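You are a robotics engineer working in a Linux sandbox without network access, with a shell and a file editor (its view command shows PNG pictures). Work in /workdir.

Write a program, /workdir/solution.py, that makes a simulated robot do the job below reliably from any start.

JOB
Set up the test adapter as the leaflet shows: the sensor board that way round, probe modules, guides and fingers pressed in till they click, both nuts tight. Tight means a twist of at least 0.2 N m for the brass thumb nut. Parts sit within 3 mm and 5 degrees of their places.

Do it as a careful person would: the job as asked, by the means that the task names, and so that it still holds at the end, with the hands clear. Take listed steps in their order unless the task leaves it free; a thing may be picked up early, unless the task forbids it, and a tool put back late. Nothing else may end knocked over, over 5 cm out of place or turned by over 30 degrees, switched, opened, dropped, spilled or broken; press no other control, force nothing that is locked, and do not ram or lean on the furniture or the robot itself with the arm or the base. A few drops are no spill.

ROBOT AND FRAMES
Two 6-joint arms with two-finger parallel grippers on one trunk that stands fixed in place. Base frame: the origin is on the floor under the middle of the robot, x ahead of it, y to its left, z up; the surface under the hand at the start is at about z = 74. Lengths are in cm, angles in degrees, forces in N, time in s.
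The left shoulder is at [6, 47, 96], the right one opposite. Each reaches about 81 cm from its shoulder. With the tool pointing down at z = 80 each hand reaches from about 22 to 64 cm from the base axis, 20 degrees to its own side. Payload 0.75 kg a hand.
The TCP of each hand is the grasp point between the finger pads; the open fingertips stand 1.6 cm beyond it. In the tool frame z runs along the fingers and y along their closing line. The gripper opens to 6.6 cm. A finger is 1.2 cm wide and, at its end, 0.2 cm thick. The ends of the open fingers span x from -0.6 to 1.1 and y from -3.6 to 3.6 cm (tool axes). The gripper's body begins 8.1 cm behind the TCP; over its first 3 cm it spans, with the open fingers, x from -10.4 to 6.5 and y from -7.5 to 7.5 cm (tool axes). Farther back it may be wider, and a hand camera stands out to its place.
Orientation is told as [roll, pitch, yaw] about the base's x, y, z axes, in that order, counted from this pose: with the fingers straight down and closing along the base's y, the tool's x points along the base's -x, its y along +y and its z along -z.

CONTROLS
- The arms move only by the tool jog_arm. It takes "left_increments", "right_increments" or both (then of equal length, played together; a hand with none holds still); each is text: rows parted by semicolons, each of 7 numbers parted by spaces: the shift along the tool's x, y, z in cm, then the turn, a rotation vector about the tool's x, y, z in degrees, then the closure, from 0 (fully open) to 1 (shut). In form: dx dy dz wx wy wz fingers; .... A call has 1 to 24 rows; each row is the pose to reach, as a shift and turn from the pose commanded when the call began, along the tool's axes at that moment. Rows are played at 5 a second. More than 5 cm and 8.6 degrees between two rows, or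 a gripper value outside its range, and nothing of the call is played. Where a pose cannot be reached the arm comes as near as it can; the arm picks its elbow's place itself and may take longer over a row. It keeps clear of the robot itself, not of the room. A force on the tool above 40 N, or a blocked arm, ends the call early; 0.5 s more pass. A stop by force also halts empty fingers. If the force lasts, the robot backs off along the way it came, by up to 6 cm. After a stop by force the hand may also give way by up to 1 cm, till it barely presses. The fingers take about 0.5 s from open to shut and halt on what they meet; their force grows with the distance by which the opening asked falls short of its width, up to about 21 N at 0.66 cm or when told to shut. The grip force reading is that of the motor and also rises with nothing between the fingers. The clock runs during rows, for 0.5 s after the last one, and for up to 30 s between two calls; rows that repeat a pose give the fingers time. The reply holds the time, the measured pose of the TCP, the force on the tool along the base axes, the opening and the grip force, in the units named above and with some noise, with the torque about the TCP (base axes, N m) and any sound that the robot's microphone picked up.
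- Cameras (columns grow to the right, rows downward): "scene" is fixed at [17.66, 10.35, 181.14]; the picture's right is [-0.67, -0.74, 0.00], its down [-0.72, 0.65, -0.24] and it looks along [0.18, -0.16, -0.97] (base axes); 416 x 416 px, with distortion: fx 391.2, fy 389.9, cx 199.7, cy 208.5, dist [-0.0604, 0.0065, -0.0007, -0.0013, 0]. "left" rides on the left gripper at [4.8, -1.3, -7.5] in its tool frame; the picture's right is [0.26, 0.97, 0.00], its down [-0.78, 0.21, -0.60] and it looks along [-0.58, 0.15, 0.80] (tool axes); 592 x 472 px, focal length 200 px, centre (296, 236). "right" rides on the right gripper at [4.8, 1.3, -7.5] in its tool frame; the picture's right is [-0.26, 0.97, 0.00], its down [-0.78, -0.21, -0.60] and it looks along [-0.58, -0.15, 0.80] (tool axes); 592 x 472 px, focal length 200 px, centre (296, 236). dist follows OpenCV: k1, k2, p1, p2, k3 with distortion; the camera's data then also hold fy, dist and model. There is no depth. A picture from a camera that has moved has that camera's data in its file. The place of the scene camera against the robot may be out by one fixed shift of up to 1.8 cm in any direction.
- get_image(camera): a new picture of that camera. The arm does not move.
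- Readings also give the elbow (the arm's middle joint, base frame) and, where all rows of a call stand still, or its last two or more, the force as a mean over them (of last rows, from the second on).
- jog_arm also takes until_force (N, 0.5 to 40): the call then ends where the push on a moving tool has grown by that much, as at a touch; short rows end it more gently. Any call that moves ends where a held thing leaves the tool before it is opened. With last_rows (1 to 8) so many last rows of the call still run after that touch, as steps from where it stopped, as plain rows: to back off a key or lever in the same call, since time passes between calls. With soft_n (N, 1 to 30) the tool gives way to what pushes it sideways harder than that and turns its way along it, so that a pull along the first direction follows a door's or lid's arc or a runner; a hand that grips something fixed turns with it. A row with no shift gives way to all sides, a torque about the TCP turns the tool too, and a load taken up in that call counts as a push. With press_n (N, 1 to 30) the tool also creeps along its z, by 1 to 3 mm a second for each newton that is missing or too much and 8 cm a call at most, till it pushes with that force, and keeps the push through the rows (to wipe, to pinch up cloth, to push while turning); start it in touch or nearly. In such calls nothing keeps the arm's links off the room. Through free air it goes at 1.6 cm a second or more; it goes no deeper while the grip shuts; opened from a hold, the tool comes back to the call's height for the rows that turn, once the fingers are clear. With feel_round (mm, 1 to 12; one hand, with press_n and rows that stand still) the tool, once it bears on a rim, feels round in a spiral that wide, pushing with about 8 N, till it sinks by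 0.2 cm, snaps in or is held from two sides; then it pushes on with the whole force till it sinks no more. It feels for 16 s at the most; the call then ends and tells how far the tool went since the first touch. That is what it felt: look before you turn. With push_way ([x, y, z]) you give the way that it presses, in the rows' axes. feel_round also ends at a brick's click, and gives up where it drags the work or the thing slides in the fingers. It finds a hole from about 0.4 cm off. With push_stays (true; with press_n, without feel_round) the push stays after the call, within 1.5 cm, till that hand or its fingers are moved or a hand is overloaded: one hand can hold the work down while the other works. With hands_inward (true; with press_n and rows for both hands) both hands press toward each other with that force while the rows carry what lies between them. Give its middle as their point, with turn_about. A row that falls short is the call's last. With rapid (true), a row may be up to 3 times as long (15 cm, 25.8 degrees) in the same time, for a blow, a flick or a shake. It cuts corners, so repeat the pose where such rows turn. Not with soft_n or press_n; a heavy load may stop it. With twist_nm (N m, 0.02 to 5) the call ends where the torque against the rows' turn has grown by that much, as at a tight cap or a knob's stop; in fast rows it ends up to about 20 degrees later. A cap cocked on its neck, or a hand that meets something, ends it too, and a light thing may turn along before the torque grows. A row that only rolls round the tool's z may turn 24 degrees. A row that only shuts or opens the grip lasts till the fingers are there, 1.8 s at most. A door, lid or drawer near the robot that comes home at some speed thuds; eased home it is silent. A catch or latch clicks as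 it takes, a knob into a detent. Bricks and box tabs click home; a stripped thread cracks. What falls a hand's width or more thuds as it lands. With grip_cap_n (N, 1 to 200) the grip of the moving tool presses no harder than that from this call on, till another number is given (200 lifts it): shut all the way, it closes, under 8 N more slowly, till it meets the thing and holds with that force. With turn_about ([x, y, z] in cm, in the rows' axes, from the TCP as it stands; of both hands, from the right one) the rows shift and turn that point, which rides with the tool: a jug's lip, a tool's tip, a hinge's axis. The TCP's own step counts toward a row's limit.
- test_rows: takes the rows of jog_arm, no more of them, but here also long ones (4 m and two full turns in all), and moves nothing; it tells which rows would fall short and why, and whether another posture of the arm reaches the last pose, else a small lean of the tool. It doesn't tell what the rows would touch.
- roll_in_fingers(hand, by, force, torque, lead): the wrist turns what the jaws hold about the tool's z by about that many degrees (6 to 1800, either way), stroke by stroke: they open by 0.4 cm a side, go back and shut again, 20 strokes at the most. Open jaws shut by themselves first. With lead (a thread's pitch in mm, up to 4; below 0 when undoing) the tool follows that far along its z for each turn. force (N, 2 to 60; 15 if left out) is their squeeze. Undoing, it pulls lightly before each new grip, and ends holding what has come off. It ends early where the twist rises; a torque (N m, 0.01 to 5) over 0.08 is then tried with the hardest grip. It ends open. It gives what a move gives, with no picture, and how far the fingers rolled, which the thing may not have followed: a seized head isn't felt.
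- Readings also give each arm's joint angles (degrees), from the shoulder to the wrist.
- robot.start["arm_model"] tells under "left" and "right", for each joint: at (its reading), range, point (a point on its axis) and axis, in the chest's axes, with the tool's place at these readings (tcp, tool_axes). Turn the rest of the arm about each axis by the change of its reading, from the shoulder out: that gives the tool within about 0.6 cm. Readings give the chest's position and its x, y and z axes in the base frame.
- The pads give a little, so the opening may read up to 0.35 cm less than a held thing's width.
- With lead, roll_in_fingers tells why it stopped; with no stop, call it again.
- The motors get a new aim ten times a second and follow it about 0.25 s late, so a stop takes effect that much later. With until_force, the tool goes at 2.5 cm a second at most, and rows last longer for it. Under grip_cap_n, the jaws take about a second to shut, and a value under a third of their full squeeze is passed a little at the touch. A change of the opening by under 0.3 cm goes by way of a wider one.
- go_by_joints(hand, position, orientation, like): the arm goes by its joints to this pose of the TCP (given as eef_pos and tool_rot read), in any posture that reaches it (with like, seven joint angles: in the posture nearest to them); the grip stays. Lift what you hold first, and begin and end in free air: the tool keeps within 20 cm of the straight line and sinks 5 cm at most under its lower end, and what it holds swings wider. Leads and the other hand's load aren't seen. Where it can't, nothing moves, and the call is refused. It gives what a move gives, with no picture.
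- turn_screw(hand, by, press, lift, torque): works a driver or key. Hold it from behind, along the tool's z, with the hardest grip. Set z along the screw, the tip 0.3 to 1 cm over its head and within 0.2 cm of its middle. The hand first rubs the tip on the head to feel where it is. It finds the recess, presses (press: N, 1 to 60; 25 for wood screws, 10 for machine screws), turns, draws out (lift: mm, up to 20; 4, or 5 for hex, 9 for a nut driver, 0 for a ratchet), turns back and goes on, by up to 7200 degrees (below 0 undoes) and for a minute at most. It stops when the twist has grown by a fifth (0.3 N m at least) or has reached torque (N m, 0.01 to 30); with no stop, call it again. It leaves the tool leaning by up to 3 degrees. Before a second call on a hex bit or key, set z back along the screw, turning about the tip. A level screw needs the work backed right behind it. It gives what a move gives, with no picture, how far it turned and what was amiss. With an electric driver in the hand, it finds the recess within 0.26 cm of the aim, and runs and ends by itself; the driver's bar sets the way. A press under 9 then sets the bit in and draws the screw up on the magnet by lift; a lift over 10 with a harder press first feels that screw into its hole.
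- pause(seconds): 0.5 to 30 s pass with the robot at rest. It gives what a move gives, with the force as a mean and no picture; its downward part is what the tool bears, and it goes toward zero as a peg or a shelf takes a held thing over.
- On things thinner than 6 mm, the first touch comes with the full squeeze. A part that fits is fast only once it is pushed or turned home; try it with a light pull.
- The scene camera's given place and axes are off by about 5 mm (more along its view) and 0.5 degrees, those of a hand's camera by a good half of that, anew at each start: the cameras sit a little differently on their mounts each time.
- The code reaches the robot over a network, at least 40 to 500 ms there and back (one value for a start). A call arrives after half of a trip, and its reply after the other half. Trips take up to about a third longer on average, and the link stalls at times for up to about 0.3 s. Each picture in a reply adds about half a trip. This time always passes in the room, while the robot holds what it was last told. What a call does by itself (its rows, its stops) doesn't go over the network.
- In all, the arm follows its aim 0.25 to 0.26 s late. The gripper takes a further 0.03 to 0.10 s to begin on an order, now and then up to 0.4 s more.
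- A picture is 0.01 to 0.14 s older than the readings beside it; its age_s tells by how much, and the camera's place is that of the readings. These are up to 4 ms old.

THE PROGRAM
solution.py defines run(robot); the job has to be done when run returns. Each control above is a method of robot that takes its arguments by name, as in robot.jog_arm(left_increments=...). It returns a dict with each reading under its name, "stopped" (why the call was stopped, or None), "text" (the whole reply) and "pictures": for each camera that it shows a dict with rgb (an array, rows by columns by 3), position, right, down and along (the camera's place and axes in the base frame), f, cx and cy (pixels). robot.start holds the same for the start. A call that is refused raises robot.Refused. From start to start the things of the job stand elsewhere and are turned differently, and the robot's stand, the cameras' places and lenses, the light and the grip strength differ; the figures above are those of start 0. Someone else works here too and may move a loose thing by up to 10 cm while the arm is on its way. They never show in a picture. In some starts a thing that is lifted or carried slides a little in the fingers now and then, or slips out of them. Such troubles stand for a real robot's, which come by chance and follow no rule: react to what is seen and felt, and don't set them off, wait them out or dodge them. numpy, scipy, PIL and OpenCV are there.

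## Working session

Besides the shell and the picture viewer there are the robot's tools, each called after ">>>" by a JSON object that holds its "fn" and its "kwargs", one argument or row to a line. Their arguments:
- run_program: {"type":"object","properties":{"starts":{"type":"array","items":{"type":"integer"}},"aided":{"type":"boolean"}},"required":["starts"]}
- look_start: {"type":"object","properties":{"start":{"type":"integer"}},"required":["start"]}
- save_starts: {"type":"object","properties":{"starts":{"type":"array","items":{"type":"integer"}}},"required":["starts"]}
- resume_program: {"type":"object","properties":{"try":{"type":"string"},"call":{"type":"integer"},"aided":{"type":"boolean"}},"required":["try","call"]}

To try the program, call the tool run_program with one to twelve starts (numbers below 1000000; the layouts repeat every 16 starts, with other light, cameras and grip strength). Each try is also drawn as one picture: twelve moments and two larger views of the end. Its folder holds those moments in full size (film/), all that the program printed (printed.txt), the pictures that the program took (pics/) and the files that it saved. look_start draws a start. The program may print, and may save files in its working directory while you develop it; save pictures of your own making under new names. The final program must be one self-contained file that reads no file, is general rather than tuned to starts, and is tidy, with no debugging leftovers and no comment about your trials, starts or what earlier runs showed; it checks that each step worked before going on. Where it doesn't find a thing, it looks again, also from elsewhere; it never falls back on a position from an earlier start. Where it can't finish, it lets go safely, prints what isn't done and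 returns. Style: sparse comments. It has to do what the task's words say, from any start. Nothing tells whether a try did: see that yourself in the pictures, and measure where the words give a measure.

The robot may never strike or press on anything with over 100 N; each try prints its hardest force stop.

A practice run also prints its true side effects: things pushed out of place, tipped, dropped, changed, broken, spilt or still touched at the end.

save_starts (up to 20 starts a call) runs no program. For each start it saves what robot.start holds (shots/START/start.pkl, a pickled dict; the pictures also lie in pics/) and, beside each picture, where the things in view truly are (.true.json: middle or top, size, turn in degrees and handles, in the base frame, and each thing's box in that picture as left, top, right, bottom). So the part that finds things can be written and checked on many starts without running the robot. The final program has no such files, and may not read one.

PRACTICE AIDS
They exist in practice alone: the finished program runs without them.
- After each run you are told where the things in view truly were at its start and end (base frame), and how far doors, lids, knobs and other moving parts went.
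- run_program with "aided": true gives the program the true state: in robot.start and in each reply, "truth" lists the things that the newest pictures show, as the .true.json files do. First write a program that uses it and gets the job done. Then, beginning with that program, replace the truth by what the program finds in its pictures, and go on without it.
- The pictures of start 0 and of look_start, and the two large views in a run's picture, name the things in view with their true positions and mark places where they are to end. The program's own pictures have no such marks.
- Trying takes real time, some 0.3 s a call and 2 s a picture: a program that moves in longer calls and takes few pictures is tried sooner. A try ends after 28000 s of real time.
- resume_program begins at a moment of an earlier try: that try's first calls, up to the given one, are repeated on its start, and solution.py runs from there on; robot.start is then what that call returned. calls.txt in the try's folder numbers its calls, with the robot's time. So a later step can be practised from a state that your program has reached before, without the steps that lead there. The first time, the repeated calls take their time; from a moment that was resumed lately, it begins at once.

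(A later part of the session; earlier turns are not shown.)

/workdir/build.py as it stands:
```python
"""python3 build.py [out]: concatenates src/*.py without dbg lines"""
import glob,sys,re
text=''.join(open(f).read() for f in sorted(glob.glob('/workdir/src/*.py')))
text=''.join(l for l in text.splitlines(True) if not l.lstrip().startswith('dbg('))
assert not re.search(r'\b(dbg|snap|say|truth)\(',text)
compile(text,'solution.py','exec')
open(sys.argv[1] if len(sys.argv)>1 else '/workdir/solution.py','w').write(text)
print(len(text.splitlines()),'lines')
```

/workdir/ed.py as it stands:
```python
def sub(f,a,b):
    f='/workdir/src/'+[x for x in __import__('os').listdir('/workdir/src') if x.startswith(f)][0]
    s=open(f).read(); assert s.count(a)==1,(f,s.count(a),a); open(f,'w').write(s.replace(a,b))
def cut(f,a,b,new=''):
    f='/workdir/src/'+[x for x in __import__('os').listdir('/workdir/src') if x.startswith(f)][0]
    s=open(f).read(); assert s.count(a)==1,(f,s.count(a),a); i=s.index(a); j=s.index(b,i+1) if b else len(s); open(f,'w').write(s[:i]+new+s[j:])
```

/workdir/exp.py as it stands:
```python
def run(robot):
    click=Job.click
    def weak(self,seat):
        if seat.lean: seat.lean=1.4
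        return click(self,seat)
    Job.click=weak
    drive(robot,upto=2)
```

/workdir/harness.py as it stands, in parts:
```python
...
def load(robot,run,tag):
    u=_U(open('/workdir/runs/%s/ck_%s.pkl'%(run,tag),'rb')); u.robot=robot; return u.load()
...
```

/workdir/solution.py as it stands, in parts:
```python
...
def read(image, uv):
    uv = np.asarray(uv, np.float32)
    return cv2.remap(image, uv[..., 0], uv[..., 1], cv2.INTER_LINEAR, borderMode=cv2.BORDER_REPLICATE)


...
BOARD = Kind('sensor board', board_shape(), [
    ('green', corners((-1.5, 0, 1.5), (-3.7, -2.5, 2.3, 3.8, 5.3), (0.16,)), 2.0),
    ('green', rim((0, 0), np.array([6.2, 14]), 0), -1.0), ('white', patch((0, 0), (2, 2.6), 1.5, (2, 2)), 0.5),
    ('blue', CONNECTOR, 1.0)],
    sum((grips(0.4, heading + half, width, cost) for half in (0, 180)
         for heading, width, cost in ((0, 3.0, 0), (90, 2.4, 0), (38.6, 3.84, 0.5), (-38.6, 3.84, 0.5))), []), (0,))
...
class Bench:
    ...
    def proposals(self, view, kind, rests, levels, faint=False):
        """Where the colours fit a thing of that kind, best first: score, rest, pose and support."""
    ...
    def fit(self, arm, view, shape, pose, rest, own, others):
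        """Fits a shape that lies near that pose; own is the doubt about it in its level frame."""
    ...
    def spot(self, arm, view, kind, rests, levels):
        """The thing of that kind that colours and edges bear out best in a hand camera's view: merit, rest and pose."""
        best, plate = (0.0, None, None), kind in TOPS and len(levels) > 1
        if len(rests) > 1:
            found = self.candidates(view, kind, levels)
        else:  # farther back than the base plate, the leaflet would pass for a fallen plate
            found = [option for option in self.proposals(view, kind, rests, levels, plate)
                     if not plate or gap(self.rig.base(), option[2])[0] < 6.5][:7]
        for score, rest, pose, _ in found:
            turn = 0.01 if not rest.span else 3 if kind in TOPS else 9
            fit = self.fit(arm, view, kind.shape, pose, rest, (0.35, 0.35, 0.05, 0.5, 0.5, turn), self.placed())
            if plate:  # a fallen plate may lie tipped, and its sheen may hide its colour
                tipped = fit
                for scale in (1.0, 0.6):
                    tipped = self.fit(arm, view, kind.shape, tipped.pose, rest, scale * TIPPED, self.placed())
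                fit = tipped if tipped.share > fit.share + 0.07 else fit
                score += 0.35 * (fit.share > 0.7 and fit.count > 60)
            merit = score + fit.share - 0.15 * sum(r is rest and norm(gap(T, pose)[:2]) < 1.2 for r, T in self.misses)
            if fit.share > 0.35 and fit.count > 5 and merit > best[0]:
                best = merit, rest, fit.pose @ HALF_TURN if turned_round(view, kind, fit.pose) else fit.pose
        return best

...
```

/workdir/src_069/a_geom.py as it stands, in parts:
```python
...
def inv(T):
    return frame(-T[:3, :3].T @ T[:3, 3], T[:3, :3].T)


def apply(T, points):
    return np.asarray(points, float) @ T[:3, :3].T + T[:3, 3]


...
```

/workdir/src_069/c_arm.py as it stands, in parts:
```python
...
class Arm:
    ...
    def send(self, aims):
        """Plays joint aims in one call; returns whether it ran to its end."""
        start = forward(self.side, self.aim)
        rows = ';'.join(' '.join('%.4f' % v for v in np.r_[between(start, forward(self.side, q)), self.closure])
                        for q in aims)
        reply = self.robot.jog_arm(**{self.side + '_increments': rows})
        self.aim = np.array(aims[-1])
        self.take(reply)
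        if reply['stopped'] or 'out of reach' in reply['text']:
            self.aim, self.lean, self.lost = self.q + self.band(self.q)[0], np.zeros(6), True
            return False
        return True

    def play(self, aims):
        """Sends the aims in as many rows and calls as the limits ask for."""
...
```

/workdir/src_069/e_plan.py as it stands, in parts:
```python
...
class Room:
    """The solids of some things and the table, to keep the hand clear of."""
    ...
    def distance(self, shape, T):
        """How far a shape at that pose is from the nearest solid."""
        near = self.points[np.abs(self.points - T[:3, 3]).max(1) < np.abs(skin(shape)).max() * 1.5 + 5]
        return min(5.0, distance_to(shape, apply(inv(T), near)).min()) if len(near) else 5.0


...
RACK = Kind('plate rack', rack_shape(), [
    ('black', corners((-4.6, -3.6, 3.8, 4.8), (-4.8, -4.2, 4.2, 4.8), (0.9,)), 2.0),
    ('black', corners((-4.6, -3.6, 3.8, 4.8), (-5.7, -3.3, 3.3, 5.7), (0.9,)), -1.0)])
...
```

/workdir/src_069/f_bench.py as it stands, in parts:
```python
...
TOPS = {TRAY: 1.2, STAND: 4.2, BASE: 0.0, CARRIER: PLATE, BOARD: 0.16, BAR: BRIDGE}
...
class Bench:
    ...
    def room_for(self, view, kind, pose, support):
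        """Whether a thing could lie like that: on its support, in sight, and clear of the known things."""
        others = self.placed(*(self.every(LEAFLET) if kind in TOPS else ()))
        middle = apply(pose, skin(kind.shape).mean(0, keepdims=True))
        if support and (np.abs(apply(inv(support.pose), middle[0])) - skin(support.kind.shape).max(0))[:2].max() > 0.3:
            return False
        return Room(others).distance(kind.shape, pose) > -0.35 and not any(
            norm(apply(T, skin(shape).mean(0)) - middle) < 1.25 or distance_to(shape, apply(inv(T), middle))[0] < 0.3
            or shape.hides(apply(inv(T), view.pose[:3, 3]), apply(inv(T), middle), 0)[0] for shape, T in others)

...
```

```bash
cd /workdir && ls runs/069_start1211/pics | grep png | tr '\n' ' ' && python3 - <<'EOF'
import cv2,numpy as np,glob,json
d='/workdir/runs/069_start1211/pics/'
fs=[]
for j in sorted(glob.glob(d+'*.json')):
    p=json.load(open(j)); 
    if 'left' in j and p['position'][1]>10 and p['position'][2]<100: fs.append(j[:-5]+'.png'); print(j[-14:],np.round(p['position'],1))
sc=sorted(glob.glob(d+'*scene.png'))[-1]
a=[cv2.imread(f) for f in fs[:5]]+[cv2.resize(cv2.imread(sc),(592,472))]
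while len(a)<6: a.append(a[-1]*0)
cv2.imwrite('/workdir/v/a.png',np.vstack([np.hstack(a[:3]),np.hstack(a[3:6])]))
EOF
cat spotlib.py; grep -n "BOARD = " -B22 -A12 src/d_parts.py; cat src/b_wcolour.py
```

```text
000_left.png 000_right.png 000_scene.png 008_scene.png 012_left.png 014_left.png 018_left.png 023_right.png 025_right.png 029_right.png 033_right.png 039_left.png 044_right.png 050_left.png 055_right.png 059_right.png 066_left.png 070_left.png 075_right.png 078_right.png 084_left.png 089_right.png 092_right.png 097_left.png 102_right.png 107_left.png 110_left.png 114_left.png 119_right.png /018_left.json [54.  15.3 92.1]
/039_left.json [41.8 11.3 94.9]
/050_left.json [42.4 29.  94.9]
/066_left.json [27.7 25.4 94.9]
/070_left.json [56.2 24.7 94.9]
/084_left.json [45.  17.5 94.8]
/097_left.json [46.1 34.8 94.9]
/107_left.json [32.6 11.2 94.8]
/110_left.json [30.9 31.  94.9]
/114_left.json [57.  31.6 94.9]
exec(open('/workdir/dev.py').read())
_say=print
def dbg(*a): pass
def truth(*a): pass
_L={}
def case(run,k,tag):
    """job from a checkpoint, arm and view of snap k"""
    if run not in _L: _L.clear(); _L[run]=replay.readlog(run)
    L=_L[run]; job,seats=load(None,run,tag)
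    im=cv2.resize(cv2.imread(glob.glob('/workdir/runs/%s/s/%03d_*'%(run,k))[0]),None,fx=.5,fy=.5,interpolation=cv2.INTER_AREA)[::4,::4,::-1].astype(int)
    n=min((n for n,x in enumerate(L) if x[0]=='get_image' and x[1]['camera']!='scene'),key=lambda n:np.abs(L[n][2]['pictures'][L[n][1]['camera']]['rgb'][::4,::4,:3]-im).mean())
    r=next(L[m][2] for m in range(n,0,-1) if 'right_width' in L[m][2])
    for a in job.arms: a.take(r)
    arm=job.arms[L[n][1]['camera']=='right']
    v=job.scene; v.light=cv2.GaussianBlur((v.rgb.astype(np.float32) / 255) ** 2.2, (0, 0), 0.6)
    job.things=[t for t in job.things if t.kind is not LEAFLET or t.pose[2,2]<.95]
    return job,seats,arm,arm.view_of(L[n][2]['pictures'][arm.side])
def snap(*a): pass


# ----------------------------------------------------- colour-based vision
# Colours are told against the green mat, which takes out the light and the camera's cast.

HUES = {'red': (-6, 0.35), 'brown': (-43, 0.25), 'orange': (-42, 0.6), 'yellow': (-79, 0.38), 'green': (-149, 0.48),
        'blue': (117, 0.26)}


def step_up(value, low, high):
    return np.clip((value - low) / (high - low), 0, 1)


def shade(view, colour):
    """How much each pixel looks like that colour."""
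    if not hasattr(view, 'tones'):
        log = np.log(view.image + 8)
        some = log[::4, ::4].reshape(-1, 3)
        green = (some[:, 1] > some[:, 0] + 0.12) & (some[:, 1] > some[:, 2] - 0.02) & (some[:, 1] > 3.9)
        log -= np.median(some[green], 0) if green.sum() > 50 else np.log([112, 145, 122]).astype(np.float32)
        view.tones, view.shades = (log[..., 0] - log[..., 1], log[..., 2] - log[..., 1], log.mean(2)), {}
    if colour not in view.shades:
        red, blue, light = view.tones
        depth = np.hypot(red - 0.23, blue - 0.14)
        if colour in HUES:
            hue, least = HUES[colour]
            off = wrap(np.degrees(np.arctan2(blue - 0.14, red - 0.23)) - hue)
            match = step_up(depth, 0.7 * least, 1.2 * least) * step_up(np.abs(off), 30, 15)
        elif colour == 'mat':
            match = step_up(np.hypot(red, blue), 0.17, 0.1) * step_up(light, -0.9, -0.65)
        elif colour == 'black':
            match = step_up(light, -0.3, -0.6) * step_up(depth, 0.3, 0.18)
        elif colour == 'white':
            match = step_up(light, 0.0, 0.25) * step_up(depth, 0.21, 0.13)
        else:
            match = step_up(light, -0.75, -0.5) * step_up(depth, 0.21, 0.13)
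        view.shades[colour] = np.where(view.free > 0, match, 0.3).astype(np.float32)
    return view.shades[colour]


def tint(view, colour, points):
    """The mean likeness to a colour at the points (last but one axis)."""
    uv = view.project(points)
    flat = uv.reshape(-1, uv.shape[-2], 2)
    found = [read(shade(view, colour), part) for part in np.array_split(flat, len(flat) // 30000 + 1)]
    return np.vstack(found).mean(1).reshape(uv.shape[:-2])


def patch(centre, size, z, count=(3, 3)):
    xs, ys = (c + s * ((np.arange(n) + 0.5) / n - 0.5) for c, s, n in zip(centre, size, count))
    return corners(xs, ys, (z,))


def rim(centre, size, z, count=16):
    turn = (np.arange(count) + 0.5) * 2 * np.pi / count
    way = np.c_[np.cos(turn), np.sin(turn)]
    return np.c_[centre + way / np.abs(way).max(1)[:, None] * size / 2, np.full(count, z)]


def likeness(view, spots, places, turn):
    """How well a pattern of coloured spots, turned like that, fits at each of the places."""
    total = 0.0
    for colour, points, weight in spots:
        found = tint(view, colour, places[:, None] + points @ turn.T)
        total = total + (weight * found if weight > 0 else -weight * (1 - found))
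    return total / sum(abs(weight) for _, _, weight in spots)


def hunt(view, spots, area, z, yaws, count=1, faint=False):
    """The poses in an area (middle, half size) at which a pattern fits best, with their scores."""
    colour, points, _ = spots[0]
    size = np.ptp(points[:, :2], axis=0).max()
    pitch = float(np.clip(size / 7, 0.35, 1.2))
    places = corners(*(np.arange(c - h, c + h + 1e-6, pitch) for c, h in zip(*area)), (z,))
    star = np.vstack([points[::3] @ rz(angle).T for angle in (0, 60, 120)])
    places = places[tint(view, colour, places[:, None] + star) > (0.1 if faint else 0.2)]
    if not len(places):
        return []
    scores = np.array([likeness(view, spots, places, rz(yaw)) for yaw in yaws])
    found, around = [], corners((-1, 0, 1), (-1, 0, 1), (0,))
    while len(found) < count and scores.max() > 0.35:
        i, k = np.unravel_index(scores.argmax(), scores.shape)
        place, yaw, turn = places[k], yaws[i], np.ptp(yaws[:2]) / 2
        for scale in (0.6, 0.4, 0.25, 0.15):
            near, turns = place + around * pitch * scale, yaw + turn * scale * np.array([0, -2, 2])
            tried = np.array([likeness(view, spots, near, rz(a)) for a in turns])
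            i, k = np.unravel_index(tried.argmax(), tried.shape)
            place, yaw = near[k], turns[i]
        found.append((float(tried.max()), frame(place, rz(yaw))))
        scores[:, np.linalg.norm(places - place, axis=1) < max(1.6, size / 2)] = 0
    return found


def solids(shape):
    """The corners of each solid of a shape."""
    circle = np.array([rz(angle)[:2, 0] for angle in range(0, 360, 30)])
    return [corners(*box.T) for box in shape.boxes] + [
        np.vstack([np.c_[(x, y) + r * circle, np.full(12, z)] for z in (z0, z1)]) for x, y, z0, z1, r in shape.drums]


def cover(view, paint, pose, reach):
    """Slides a thing's painted outline over the picture, by up to reach; returns the best match and the pose there.

    The paint lists the solids with their colours; a solid without one may look like anything.
    """
    height = apply(inv(pose), view.pose[:3, 3])[2]
    uv = view.project(pose[:3, 3] + np.eye(3) * [1, 1, 0])
    per_cm = (uv[:2] - uv[2]).T
    rim_px, reach_px = (int(cm * np.linalg.norm(per_cm, 2)) + 1 for cm in (0.5, reach))
    outlines = [view.project(apply(pose, points)) for _, points in paint]
    low = np.vstack(outlines).min(0).astype(int) - rim_px
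    size = np.vstack(outlines).max(0).astype(int) + rim_px + 2 - low
    if size.max() > 400:
        return 0.0, pose
    labels, colours = np.zeros(size[::-1], np.uint8), list(dict.fromkeys(colour for colour, _ in paint))
    for k in sorted(range(len(paint)), key=lambda k: -abs(paint[k][1][:, 2].mean() - height)):
        hull = cv2.convexHull(np.rint((outlines[k] - low) * 8).astype(np.int32))
        cv2.fillConvexPoly(labels, hull, 1 + colours.index(paint[k][0]), shift=3)
    around = cv2.dilate(labels, cv2.getStructuringElement(cv2.MORPH_ELLIPSE, (2 * rim_px + 1,) * 2)) > 0
    window = np.dstack(np.meshgrid(*(np.arange(a - reach_px, a + n + reach_px) for a, n in zip(low, size))))
    vague, total = labels == 1 + (colours + [None]).index(None), 0.0
    for k, colour in enumerate(colours):
        if colour:
            template = np.where(labels == k + 1, 1.0, -0.7 * (around & ~vague)).astype(np.float32)
            total = total + cv2.matchTemplate(read(shade(view, colour), window), template, cv2.TM_CCORR)
    _, best, _, at = cv2.minMaxLoc(total)
    step = np.linalg.solve(per_cm, np.subtract(at, reach_px))
    return best / max(((labels > 0) & ~vague).sum(), 1), shifted(pose, np.r_[step, 0])
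```

View /workdir/v/a.png

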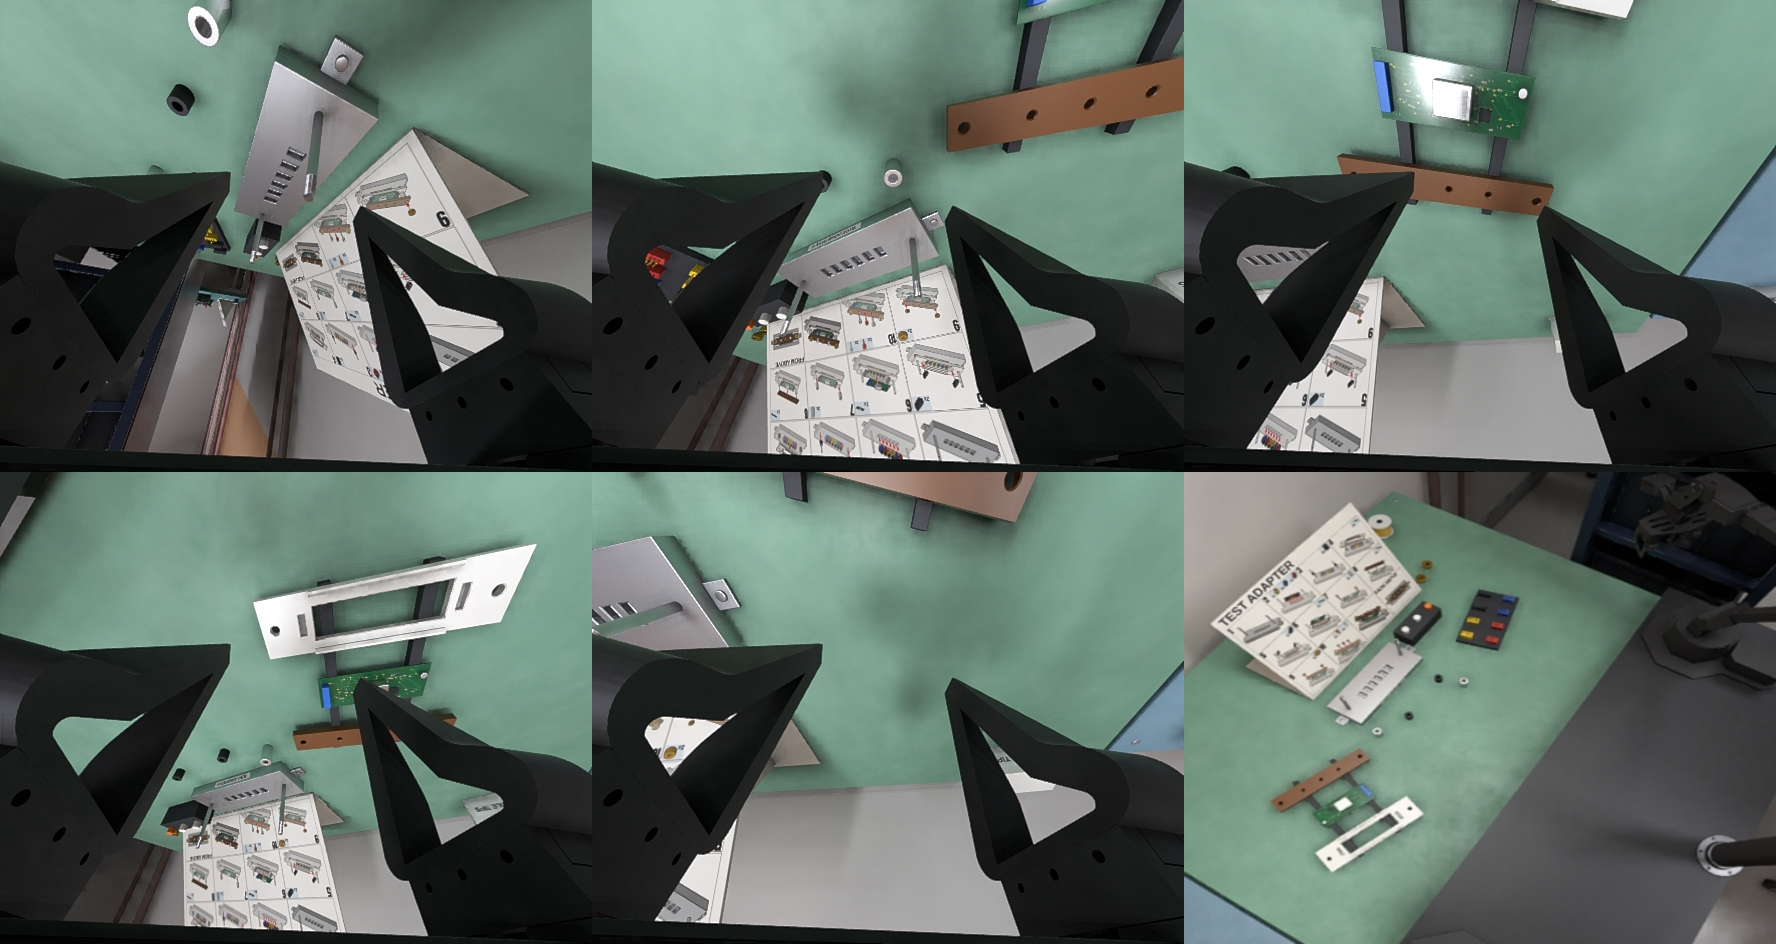

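```bash
cd /workdir && ls runs/069_start1213 runs/069_start1213/film; head -3 runs/069_start1213/calls.txt; cat runs/069_start1213/printed.txt; grep -n -i "snap\|pop\|heard" runs/069_start1213/calls.txt | head -30; ls runs/069_start1213/pics | tail -3; cat runs/069_start1213/pics/$(ls runs/069_start1213/pics | grep json | tail -1)
```

```text
runs/069_start1213:
calls.txt
film
film.png
pics
printed.txt
solution.py

runs/069_start1213/film:
00_0s.png
01_49s.png
02_134s.png
03_220s.png
04_344s.png
05_650s.png
06_805s.png
07_1107s.png
08_1362s.png
09_1681s.png
10_2304s.png
11_2501s.png
1 0.8 s go_by_joints
2 6.0 s jog_arm
3 7.5 s jog_arm
red probe module: the red probe module has slid round in the fingers
red probe module: the red probe module has slid round in the fingers
red probe module: the red probe module has turned too far in the fingers
yellow probe module: the yellow probe module is not in its holder
carrier: stopped in row 20 (left hand): the held thing left the tool
carrier: the carrier is not on its seat
carrier: stopped in row 6 (left hand): the held thing left the tool
carrier: stopped in row 6 (left hand): the held thing left the tool
guide: the guide does not sit right
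tall sleeve: the tall sleeve is not where it was
tall sleeve: the tall sleeve is not where it was
nut: stopped in row 5 (right hand): the held thing left the tool
nut: stopped in row 4 (right hand): the held thing left the tool
Not done for sure: 1 of the parts that click in may not be fast.
988_right.png
996_right.json
996_right.png
{"position": [56.67, -20.47, 91.1], "right": [-0.9524, 0.2925, 0.0858], "down": [0.2363, 0.5304, 0.8142], "along": [0.1926, 0.7956, -0.5743], "f": 200.4, "cx": 296.0, "cy": 236.0, "age_s": 0.018}
```

```bash
cd /workdir && grep -n "^BOARD" -B3 -A10 src/d_parts.py | cut -c1-170; grep -n "CONNECTOR" src/d_parts.py | cut -c1-170; cat > t83.py <<'EOF'
import pickle,glob,collections
c=collections.Counter()
for d in sorted(glob.glob('runs/066_*')+glob.glob('runs/068_*'))[:12]:
    f=open(d+'/log.pkl','rb')
    try:
        while True:
            x=pickle.load(f)
            if x[2].get('heard'): c[x[0],str(x[2]['heard'])]+=1
            if x[0]=='get_image': keys=list(x[2])
    except EOFError: pass
print(c,keys)
EOF
python3 t83.py; grep -h "<< .*heard" runs/06[0-2]_*/out.txt | awk '{$2="";print}' | cut -c1-90 | sort | uniq -c | sort -rn | head -20
cat > e33.py <<'EOF'
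from ed import *
sub('f_','''            found = [option for option in self.proposals(view, kind, rests, levels, plate)
''','''            found = [option for option in self.proposals(view, kind, rests, levels, plate or kind is BOARD)
''')
sub('f_','''            if plate:  # a fallen plate may lie tipped, and its sheen may hide its colour
''','''            if plate:  # a fallen plate may lie tipped
''')
sub('f_','''                score += 0.35 * (fit.share > 0.7 and fit.count > 60)
''','''            if plate or kind is BOARD:  # its sheen may hide its colour
                score += 0.35 * (fit.share > 0.7 and fit.count > 60)
''')
EOF
python3 e33.py; cp solution_dev.py solution.py; printf 'def run(robot): drive(robot,upto=0)\n' > exp.py
```

```text
Counter({('jog_arm', 'snap'): 33, ('jog_arm', 'pop'): 4}) ['stopped', 'text', 'taken', 'truth', 'pictures']
    270 <<  jog_arm None heard: snap
      9 <<  jog_arm None heard: pop
      1 <<  jog_arm None heard: thud
```

>>> {"fn": "run_program", "kwargs": {
  "starts": [1211]
}}

```text
start 1211: the program ran to its end; ended at 218 s after 95 calls; force stops 0; side effects: none; picture: runs/070_start1211/film.png
truly, at the start (base frame, cm): white board carrier middle [36.2, 28.9, 75.8], turned -109.0 degrees; green sensor board middle [44.6, 26.1, 76.0], turned -109.0 degrees; brown bridge bar middle [52.1, 23.6, 75.7], turned -109.0 degrees; short black sleeve middle [47.1, -0.1, 74.9], turned -64.0 degrees; tall silver sleeve middle [49.7, 7.3, 75.5], turned -88.0 degrees; tall silver sleeve middle [42.3, -14.1, 75.5], turned -114.0 degrees; red probe module middle [43.9, -28.4, 76.1], turned -75.0 degrees; blue probe module middle [46.5, -37.6, 76.1], turned -75.0 degrees; yellow probe module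 middle [49.5, -26.8, 76.1], turned -75.0 degrees; yellow probe module middle [50.8, -31.5, 76.1], turned -75.0 degrees; red probe module middle [45.2, -33.0, 76.1], turned -75.0 degrees; blue probe module middle [47.7, -42.2, 76.1], turned -75.0 degrees; black board guide middle [52.1, -36.1, 75.7], turned -75.0 degrees; brass thumb nut middle [69.5, -37.9, 74.7], turned -86.0 degrees; black board guide middle [53.3, -40.7, 75.7], turned -75.0 degrees; brass thumb nut middle [71.1, -43.0, 74.7], turned -54.0 degrees
truly, at the end (base frame, cm): white board carrier middle [36.2, 28.9, 75.8], turned -109.0 degrees; green sensor board middle [44.6, 26.1, 76.0], turned -109.0 degrees; brown bridge bar middle [52.1, 23.6, 75.7], turned -109.0 degrees; short black sleeve middle [47.1, -0.1, 74.9], turned -64.0 degrees; tall silver sleeve middle [49.7, 7.3, 75.5], turned -88.0 degrees; short black sleeve middle [47.8, -12.5, 74.9], turned -126.0 degrees; tall silver sleeve middle [42.3, -14.1, 75.5], turned -114.0 degrees; red probe module middle [43.9, -28.4, 76.1], turned -75.0 degrees; blue probe module middle [46.5, -37.6, 76.1], turned -75.0 degrees; yellow probe module middle [49.5, -26.8, 76.1], turned -75.0 degrees; yellow probe module middle [50.8, -31.5, 76.1], turned -75.0 degrees; red probe module middle [45.2, -33.0, 76.1], turned -75.0 degrees; blue probe module middle [47.7, -42.2, 76.1], turned -75.0 degrees; black board guide middle [52.1, -36.1, 75.7], turned -75.0 degrees; brass thumb nut middle [69.5, -37.9, 74.7], turned -86.0 degrees; black board guide middle [53.3, -40.7, 75.7], turned -75.0 degrees
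STOPPED not found: sensor board
```

```bash
cd /workdir; grep -v "^calib" runs/070_start1211/out.txt | grep -i "board\|^go\|hints\|found" | cut -c1-150 | head -70
```

```text
go left [ 24.  56. 100.] floor 81.0 least 1.00 wanted 0.90 22
go left [ 24.  56. 100.] floor 0.0 least 1.00 wanted 0.90 3
go right [ 24. -56. 100.] floor 81.0 least 1.00 wanted 0.90 14
found base [58.   -3.94 76.2 ] -2.4
go right [ 24. -56. 100.] floor 0.0 least 1.00 wanted 0.90 3
go left [51.5   6.06 92.2 ] floor 81.0 least 1.00 wanted 0.90 23
go left [53.25  0.01 90.2 ] floor 81.0 least 1.00 wanted 0.90 11
go left [56.5   7.93 88.2 ] floor 81.0 least 1.00 wanted 0.90 25
go left [ 24.  56. 100.] floor 81.0 least 1.00 wanted 0.90 24
go right [ 51.54 -14.09  92.2 ] floor 81.0 least 1.00 wanted 0.90 21
go right [53.81 -7.79 90.2 ] floor 81.0 least 1.00 wanted 0.90 12
go right [ 56.88 -15.7   88.2 ] floor 81.0 least 1.00 wanted 0.90 27
found leaflet [ 67.14 -14.08  73.99] 0.1
found tray [ 48.46 -33.94  74.  ] 15.3
found finger stand [ 61.   -23.62  74.  ] -2.4
found carrier [36.34 28.4  75.2 ] -20.4
scene sensor board []
found bar [52.   23.78 75.2 ] -18.9
found plate rack [44.12 25.95 74.  ] -19.7
hints []
go right [ 46.56 -13.96  87.99] floor 81.0 least 1.00 wanted 0.90 15
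go right [ 24. -56. 100.] floor 81.0 least 1.00 wanted 0.90 20
go left [46.71  8.99 88.01] floor 81.0 least 1.00 wanted 0.90 22
  cand sensor board 0 [38.8  20.14 75.2 ] yaw 110 score 0.46 share 0.33 n 6
  cand sensor board 0 [38.8  20.14 75.2 ] yaw 110 score 0.46 share 0.33 n 6
go left [ 24.  56. 100.] floor 81.0 least 1.00 wanted 0.90 22
go right [ 63.27 -37.84  87.99] floor 81.0 least 1.00 wanted 0.90 19
go right [ 24. -56. 100.] floor 81.0 least 1.00 wanted 0.90 19
go left [47.82 28.41 88.01] floor 81.0 least 1.00 wanted 0.90 16
  cand sensor board 0 [49.2  29.82 75.2 ] yaw 80 score 0.45 share 0.29 n 30
  cand sensor board 0 [49.2  29.82 75.2 ] yaw 80 score 0.45 share 0.29 n 30
go left [ 24.  56. 100.] floor 81.0 least 1.00 wanted 0.90 16
go right [ 32.62 -24.99  87.99] floor 81.0 least 1.00 wanted 0.90 15
  cand sensor board 0 [ 48.08 -31.2   75.2 ] yaw -10 score 0.54 share 0.18 n 3
  cand sensor board 0 [ 48.08 -31.2   75.2 ] yaw -10 score 0.54 share 0.18 n 3
go right [33.52 -5.26 87.99] floor 81.0 least 1.00 wanted 0.90 10
go right [ 24. -56. 100.] floor 81.0 least 1.00 wanted 0.90 21
go left [32.7  22.98 88.01] floor 81.0 least 1.00 wanted 0.90 15
  cand sensor board 0 [48.62 30.   75.2 ] yaw 99 score 0.55 share 0.42 n 10
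  cand sensor board 0 [46.7 24.  75.2] yaw 95 score 0.51 share 0.36 n 11
  cand sensor board 0 [44.  32.4 75.2] yaw 42 score 0.46 share 0.31 n 14
  cand sensor board 0 [48.62 30.   75.2 ] yaw 99 score 0.55 share 0.42 n 10
  cand sensor board 0 [46.7 24.  75.2] yaw 95 score 0.51 share 0.36 n 11
  cand sensor board 0 [44.  32.4 75.2] yaw 42 score 0.46 share 0.31 n 14
go left [61.73 24.33 88.01] floor 81.0 least 1.00 wanted 0.90 18
go left [ 24.  56. 100.] floor 81.0 least 1.00 wanted 0.90 21
go right [ 41.95 -49.24  87.99] floor 81.0 least 1.00 wanted 0.90 11
  cand sensor board 0 [ 50.38 -40.7   75.2 ] yaw -140 score 0.51 share 0.13 n 5
  cand sensor board 0 [ 50.38 -40.7   75.2 ] yaw -140 score 0.51 share 0.13 n 5
go right [50.69 -7.02 87.99] floor 81.0 least 1.00 wanted 0.90 18
go right [ 24. -56. 100.] floor 81.0 least 1.00 wanted 0.90 23
go left [50.32 15.78 88.01] floor 81.0 least 1.00 wanted 0.90 20
go left [ 24.  56. 100.] floor 81.0 least 1.00 wanted 0.90 20
go right [ 51.89 -25.53  87.99] floor 81.0 least 1.00 wanted 0.90 18
  cand sensor board 0 [ 41.2  -37.12  75.2 ] yaw 92 score 0.57 share 0.11 n 2
  cand sensor board 0 [ 41.2  -37.12  75.2 ] yaw 92 score 0.57 share 0.11 n 2
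go right [ 65.2  -31.72  88.71] floor 81.0 least 1.00 wanted 0.90 9
go right [ 24. -56. 100.] floor 81.0 least 1.00 wanted 0.90 20
go left [51.46 35.03 88.01] floor 81.0 least 1.00 wanted 0.90 16
  cand sensor board 0 [40.24 25.   75.2 ] yaw -137 score 0.47 share 0.36 n 6
  cand sensor board 0 [40.24 25.   75.2 ] yaw -137 score 0.47 share 0.36 n 6
go left [ 24.  56. 100.] floor 81.0 least 1.00 wanted 0.90 16
go right [ 36.8  -18.06  87.99] floor 81.0 least 1.00 wanted 0.90 17
go right [ 24. -56. 100.] floor 81.0 least 1.00 wanted 0.90 17
go left [37.16  8.14 88.01] floor 81.0 least 1.00 wanted 0.90 21
go left [36.11 29.64 88.01] floor 81.0 least 1.00 wanted 0.90 10
  cand sensor board 0 [47.28 33.88 75.2 ] yaw 152 score 0.58 share 0.28 n 13
  cand sensor board 0 [40.8  20.26 75.2 ] yaw -41 score 0.54 share 0.30 n 18
  cand sensor board 0 [47.28 33.88 75.2 ] yaw 152 score 0.58 share 0.28 n 13
  cand sensor board 0 [40.8  20.26 75.2 ] yaw -41 score 0.54 share 0.30 n 18
```

View /workdir/runs/069_start1213/film.png

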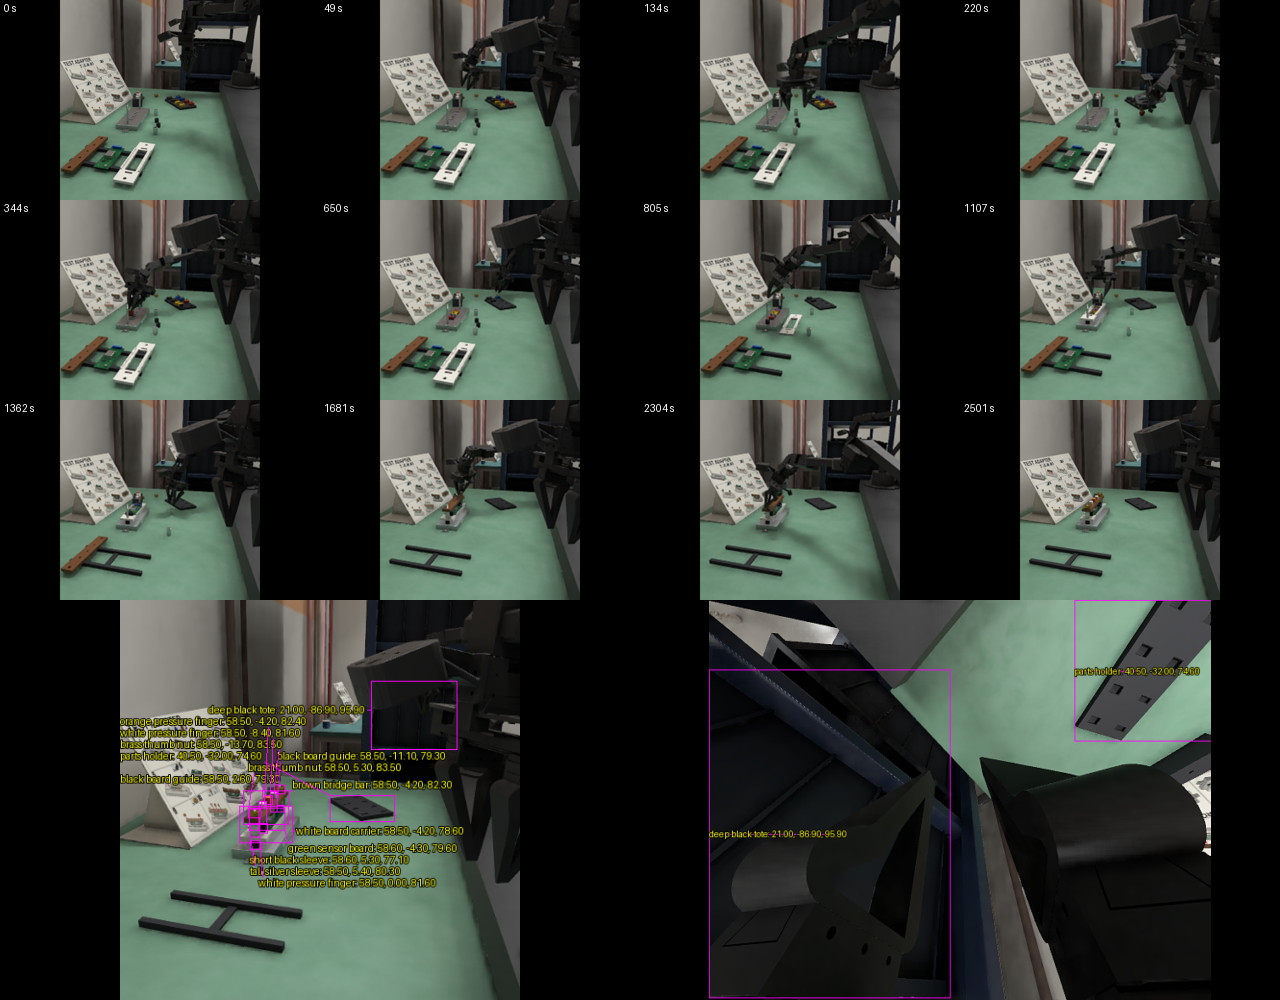

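```bash
cd /workdir && cat > e34.py <<'EOF'
from ed import *
sub('f_','''            return False
        return Room(others).distance(kind.shape, pose) > -0.35 and not any(
''','''            return False
        rivals = [(shape, T) for shape, T in others if shape is not RACK.shape or kind not in TOPS]
        return Room(others).distance(kind.shape, pose) > -0.35 and not any(
''')
sub('f_','apply(inv(T), middle), 0)[0] for shape, T in others)','apply(inv(T), middle), 0)[0] for shape, T in rivals)')
EOF
python3 e34.py; python3 - <<'EOF'
import cv2,numpy as np,glob,json,re
d='/workdir/runs/069_start1213/pics/'
J=sorted(glob.glob(d+'*.json'),key=lambda f:int(re.findall(r'(\d+)_\w+.json',f)[0]))
J=[j for j in J if 'scene' not in j]
calls=[l.split() for l in open('/workdir/runs/069_start1213/calls.txt')]
g=[c for c in calls if c[-1]=='get_image']
print(len(J),len(g))
J=J[2:]; g=g[len(g)-len(J):]
out=[]
for j,c in zip(J,g):
    t=float(c[1])
    if 930<t<1500:
        p=json.load(open(j)); 
        if abs(p['position'][0]-56)<12 and abs(p['position'][1]+4)<24:
            X=np.array([58.5,-4.2,79.])-p['position']; z=X@p['along']; u=296+200*(X@p['right'])/z; v=236+200*(X@p['down'])/z
            im=cv2.imread(j[:-5]+'.png'); u=int(np.clip(u,150,442)); v=int(np.clip(v,110,362))
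            im=cv2.resize(im[v-110:v+110,u-150:u+150],(240,176)); cv2.putText(im,'%s %d'%(c[0],t),(2,14),0,.5,(0,255,255),1); out.append(im)
print(len(out))
out=out[:56]
while len(out)%8: out.append(out[0]*0)
cv2.imwrite('/workdir/v/a.png',np.vstack([np.hstack(out[i:i+8]) for i in range(0,len(out),8)]))
EOF
```

```text
215 214
31
```

View /workdir/v/a.png

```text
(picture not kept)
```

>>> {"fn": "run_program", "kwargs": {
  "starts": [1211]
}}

```text
start 1211: the program ran to its end; ended at 121 s after 53 calls; force stops 0; side effects: none; picture: runs/071_start1211/film.png
truly, at the start (base frame, cm): white board carrier middle [36.2, 28.9, 75.8], turned -109.0 degrees; green sensor board middle [44.6, 26.1, 76.0], turned -109.0 degrees; brown bridge bar middle [52.1, 23.6, 75.7], turned -109.0 degrees; short black sleeve middle [47.1, -0.1, 74.9], turned -64.0 degrees; tall silver sleeve middle [49.7, 7.3, 75.5], turned -88.0 degrees; tall silver sleeve middle [42.3, -14.1, 75.5], turned -114.0 degrees; red probe module middle [43.9, -28.4, 76.1], turned -75.0 degrees; blue probe module middle [46.5, -37.6, 76.1], turned -75.0 degrees; yellow probe module middle [49.5, -26.8, 76.1], turned -75.0 degrees; yellow probe module middle [50.8, -31.5, 76.1], turned -75.0 degrees; red probe module middle [45.2, -33.0, 76.1], turned -75.0 degrees; blue probe module middle [47.7, -42.2, 76.1], turned -75.0 degrees; black board guide middle [52.1, -36.1, 75.7], turned -75.0 degrees; brass thumb nut middle [69.5, -37.9, 74.7], turned -86.0 degrees; black board guide middle [53.3, -40.7, 75.7], turned -75.0 degrees; brass thumb nut middle [71.1, -43.0, 74.7], turned -54.0 degrees
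truly, at the end (base frame, cm): white board carrier middle [36.2, 28.9, 75.8], turned -109.0 degrees; green sensor board middle [44.6, 26.1, 76.0], turned -109.0 degrees; brown bridge bar middle [52.1, 23.6, 75.7], turned -109.0 degrees; short black sleeve middle [47.1, -0.1, 74.9], turned -64.0 degrees; tall silver sleeve middle [49.7, 7.3, 75.5], turned -88.0 degrees; short black sleeve middle [47.8, -12.5, 74.9], turned -126.0 degrees; tall silver sleeve middle [42.3, -14.1, 75.5], turned -114.0 degrees; red probe module middle [43.9, -28.4, 76.1], turned -75.0 degrees; blue probe module middle [46.5, -37.6, 76.1], turned -75.0 degrees; yellow probe module middle [49.5, -26.8, 76.1], turned -75.0 degrees; yellow probe module middle [50.8, -31.5, 76.1], turned -75.0 degrees; red probe module middle [45.2, -33.0, 76.1], turned -75.0 degrees; blue probe module middle [47.7, -42.2, 76.1], turned -75.0 degrees; black board guide middle [52.1, -36.1, 75.7], turned -75.0 degrees; brass thumb nut middle [69.5, -37.9, 74.7], turned -86.0 degrees; black board guide middle [53.3, -40.7, 75.7], turned -75.0 degrees
```

```bash
cd /workdir; grep -v "^calib" runs/071_start1211/out.txt | grep -i "board\|hints\|found" | cut -c1-150 | head -30
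```

```text
found base [58.   -3.94 76.2 ] -2.4
found leaflet [ 67.16 -14.06  73.99] 0.1
found tray [ 48.46 -33.94  74.  ] 15.3
found finger stand [ 60.88 -23.8   74.  ] 0.0
found carrier [36.22 28.52 75.2 ] -21.0
scene sensor board []
found bar [52.   23.78 75.2 ] -18.9
found plate rack [44.06 26.01 74.  ] -20.0
hints []
  cand sensor board 0 [38.8  20.14 75.2 ] yaw 110 score 0.46 share 0.39 n 4
  cand sensor board 0 [38.8  20.14 75.2 ] yaw 110 score 0.46 share 0.39 n 4
  cand sensor board 0 [44.58 26.7  75.2 ] yaw -19 score 0.75 share 0.69 n 95
  cand sensor board 0 [48.   33.78 75.2 ] yaw 149 score 0.47 share 0.12 n 17
  cand sensor board 0 [44.58 26.7  75.2 ] yaw -19 score 0.75 share 0.69 n 95
  cand sensor board 0 [48.   33.78 75.2 ] yaw 149 score 0.47 share 0.12 n 17
  cand sensor board 0 [44.51 26.28 75.2 ] yaw -15 score 1.21 share 0.86 n 98
found sensor board [44.28 26.54 75.18] -18.6
found nut [ 70.69 -42.41  74.  ] 0.0
found nut [ 69.05 -37.5   74.  ] 0.0
hints [array([47.14, -0.1 ]), array([ 47.84, -12.4 ]), array([49.41,  7.37]), array([ 42.01, -13.82])]
found short sleeve [47.09  0.31 74.  ] -0.0
found tall sleeve [49.65  7.78 74.  ] -0.0
found short sleeve [ 47.83 -12.03  74.  ] 0.0
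found tall sleeve [ 42.31 -13.71  73.99] 0.0
```

```bash
cd /workdir && rm -rf src_072 && cp -r src src_072 && python3 build.py && python3 lint.py solution.py && cp solution.py solution_072.py && diff solution_069.py solution.py; python3 -c "import ast;ast.parse(open('solution.py').read())"
```

```text
2425 lines
long lines 0
1457a1458
>         rivals = [(shape, T) for shape, T in others if shape is not RACK.shape or kind not in TOPS]
1460c1461
<             or shape.hides(apply(inv(T), view.pose[:3, 3]), apply(inv(T), middle), 0)[0] for shape, T in others)
---
>             or shape.hides(apply(inv(T), view.pose[:3, 3]), apply(inv(T), middle), 0)[0] for shape, T in rivals)
1535c1536
<             found = [option for option in self.proposals(view, kind, rests, levels, plate)
---
>             found = [option for option in self.proposals(view, kind, rests, levels, plate or kind is BOARD)
1540c1541
<             if plate:  # a fallen plate may lie tipped, and its sheen may hide its colour
---
>             if plate:  # a fallen plate may lie tipped
1544a1546
>             if plate or kind is BOARD:  # its sheen may hide its colour
```

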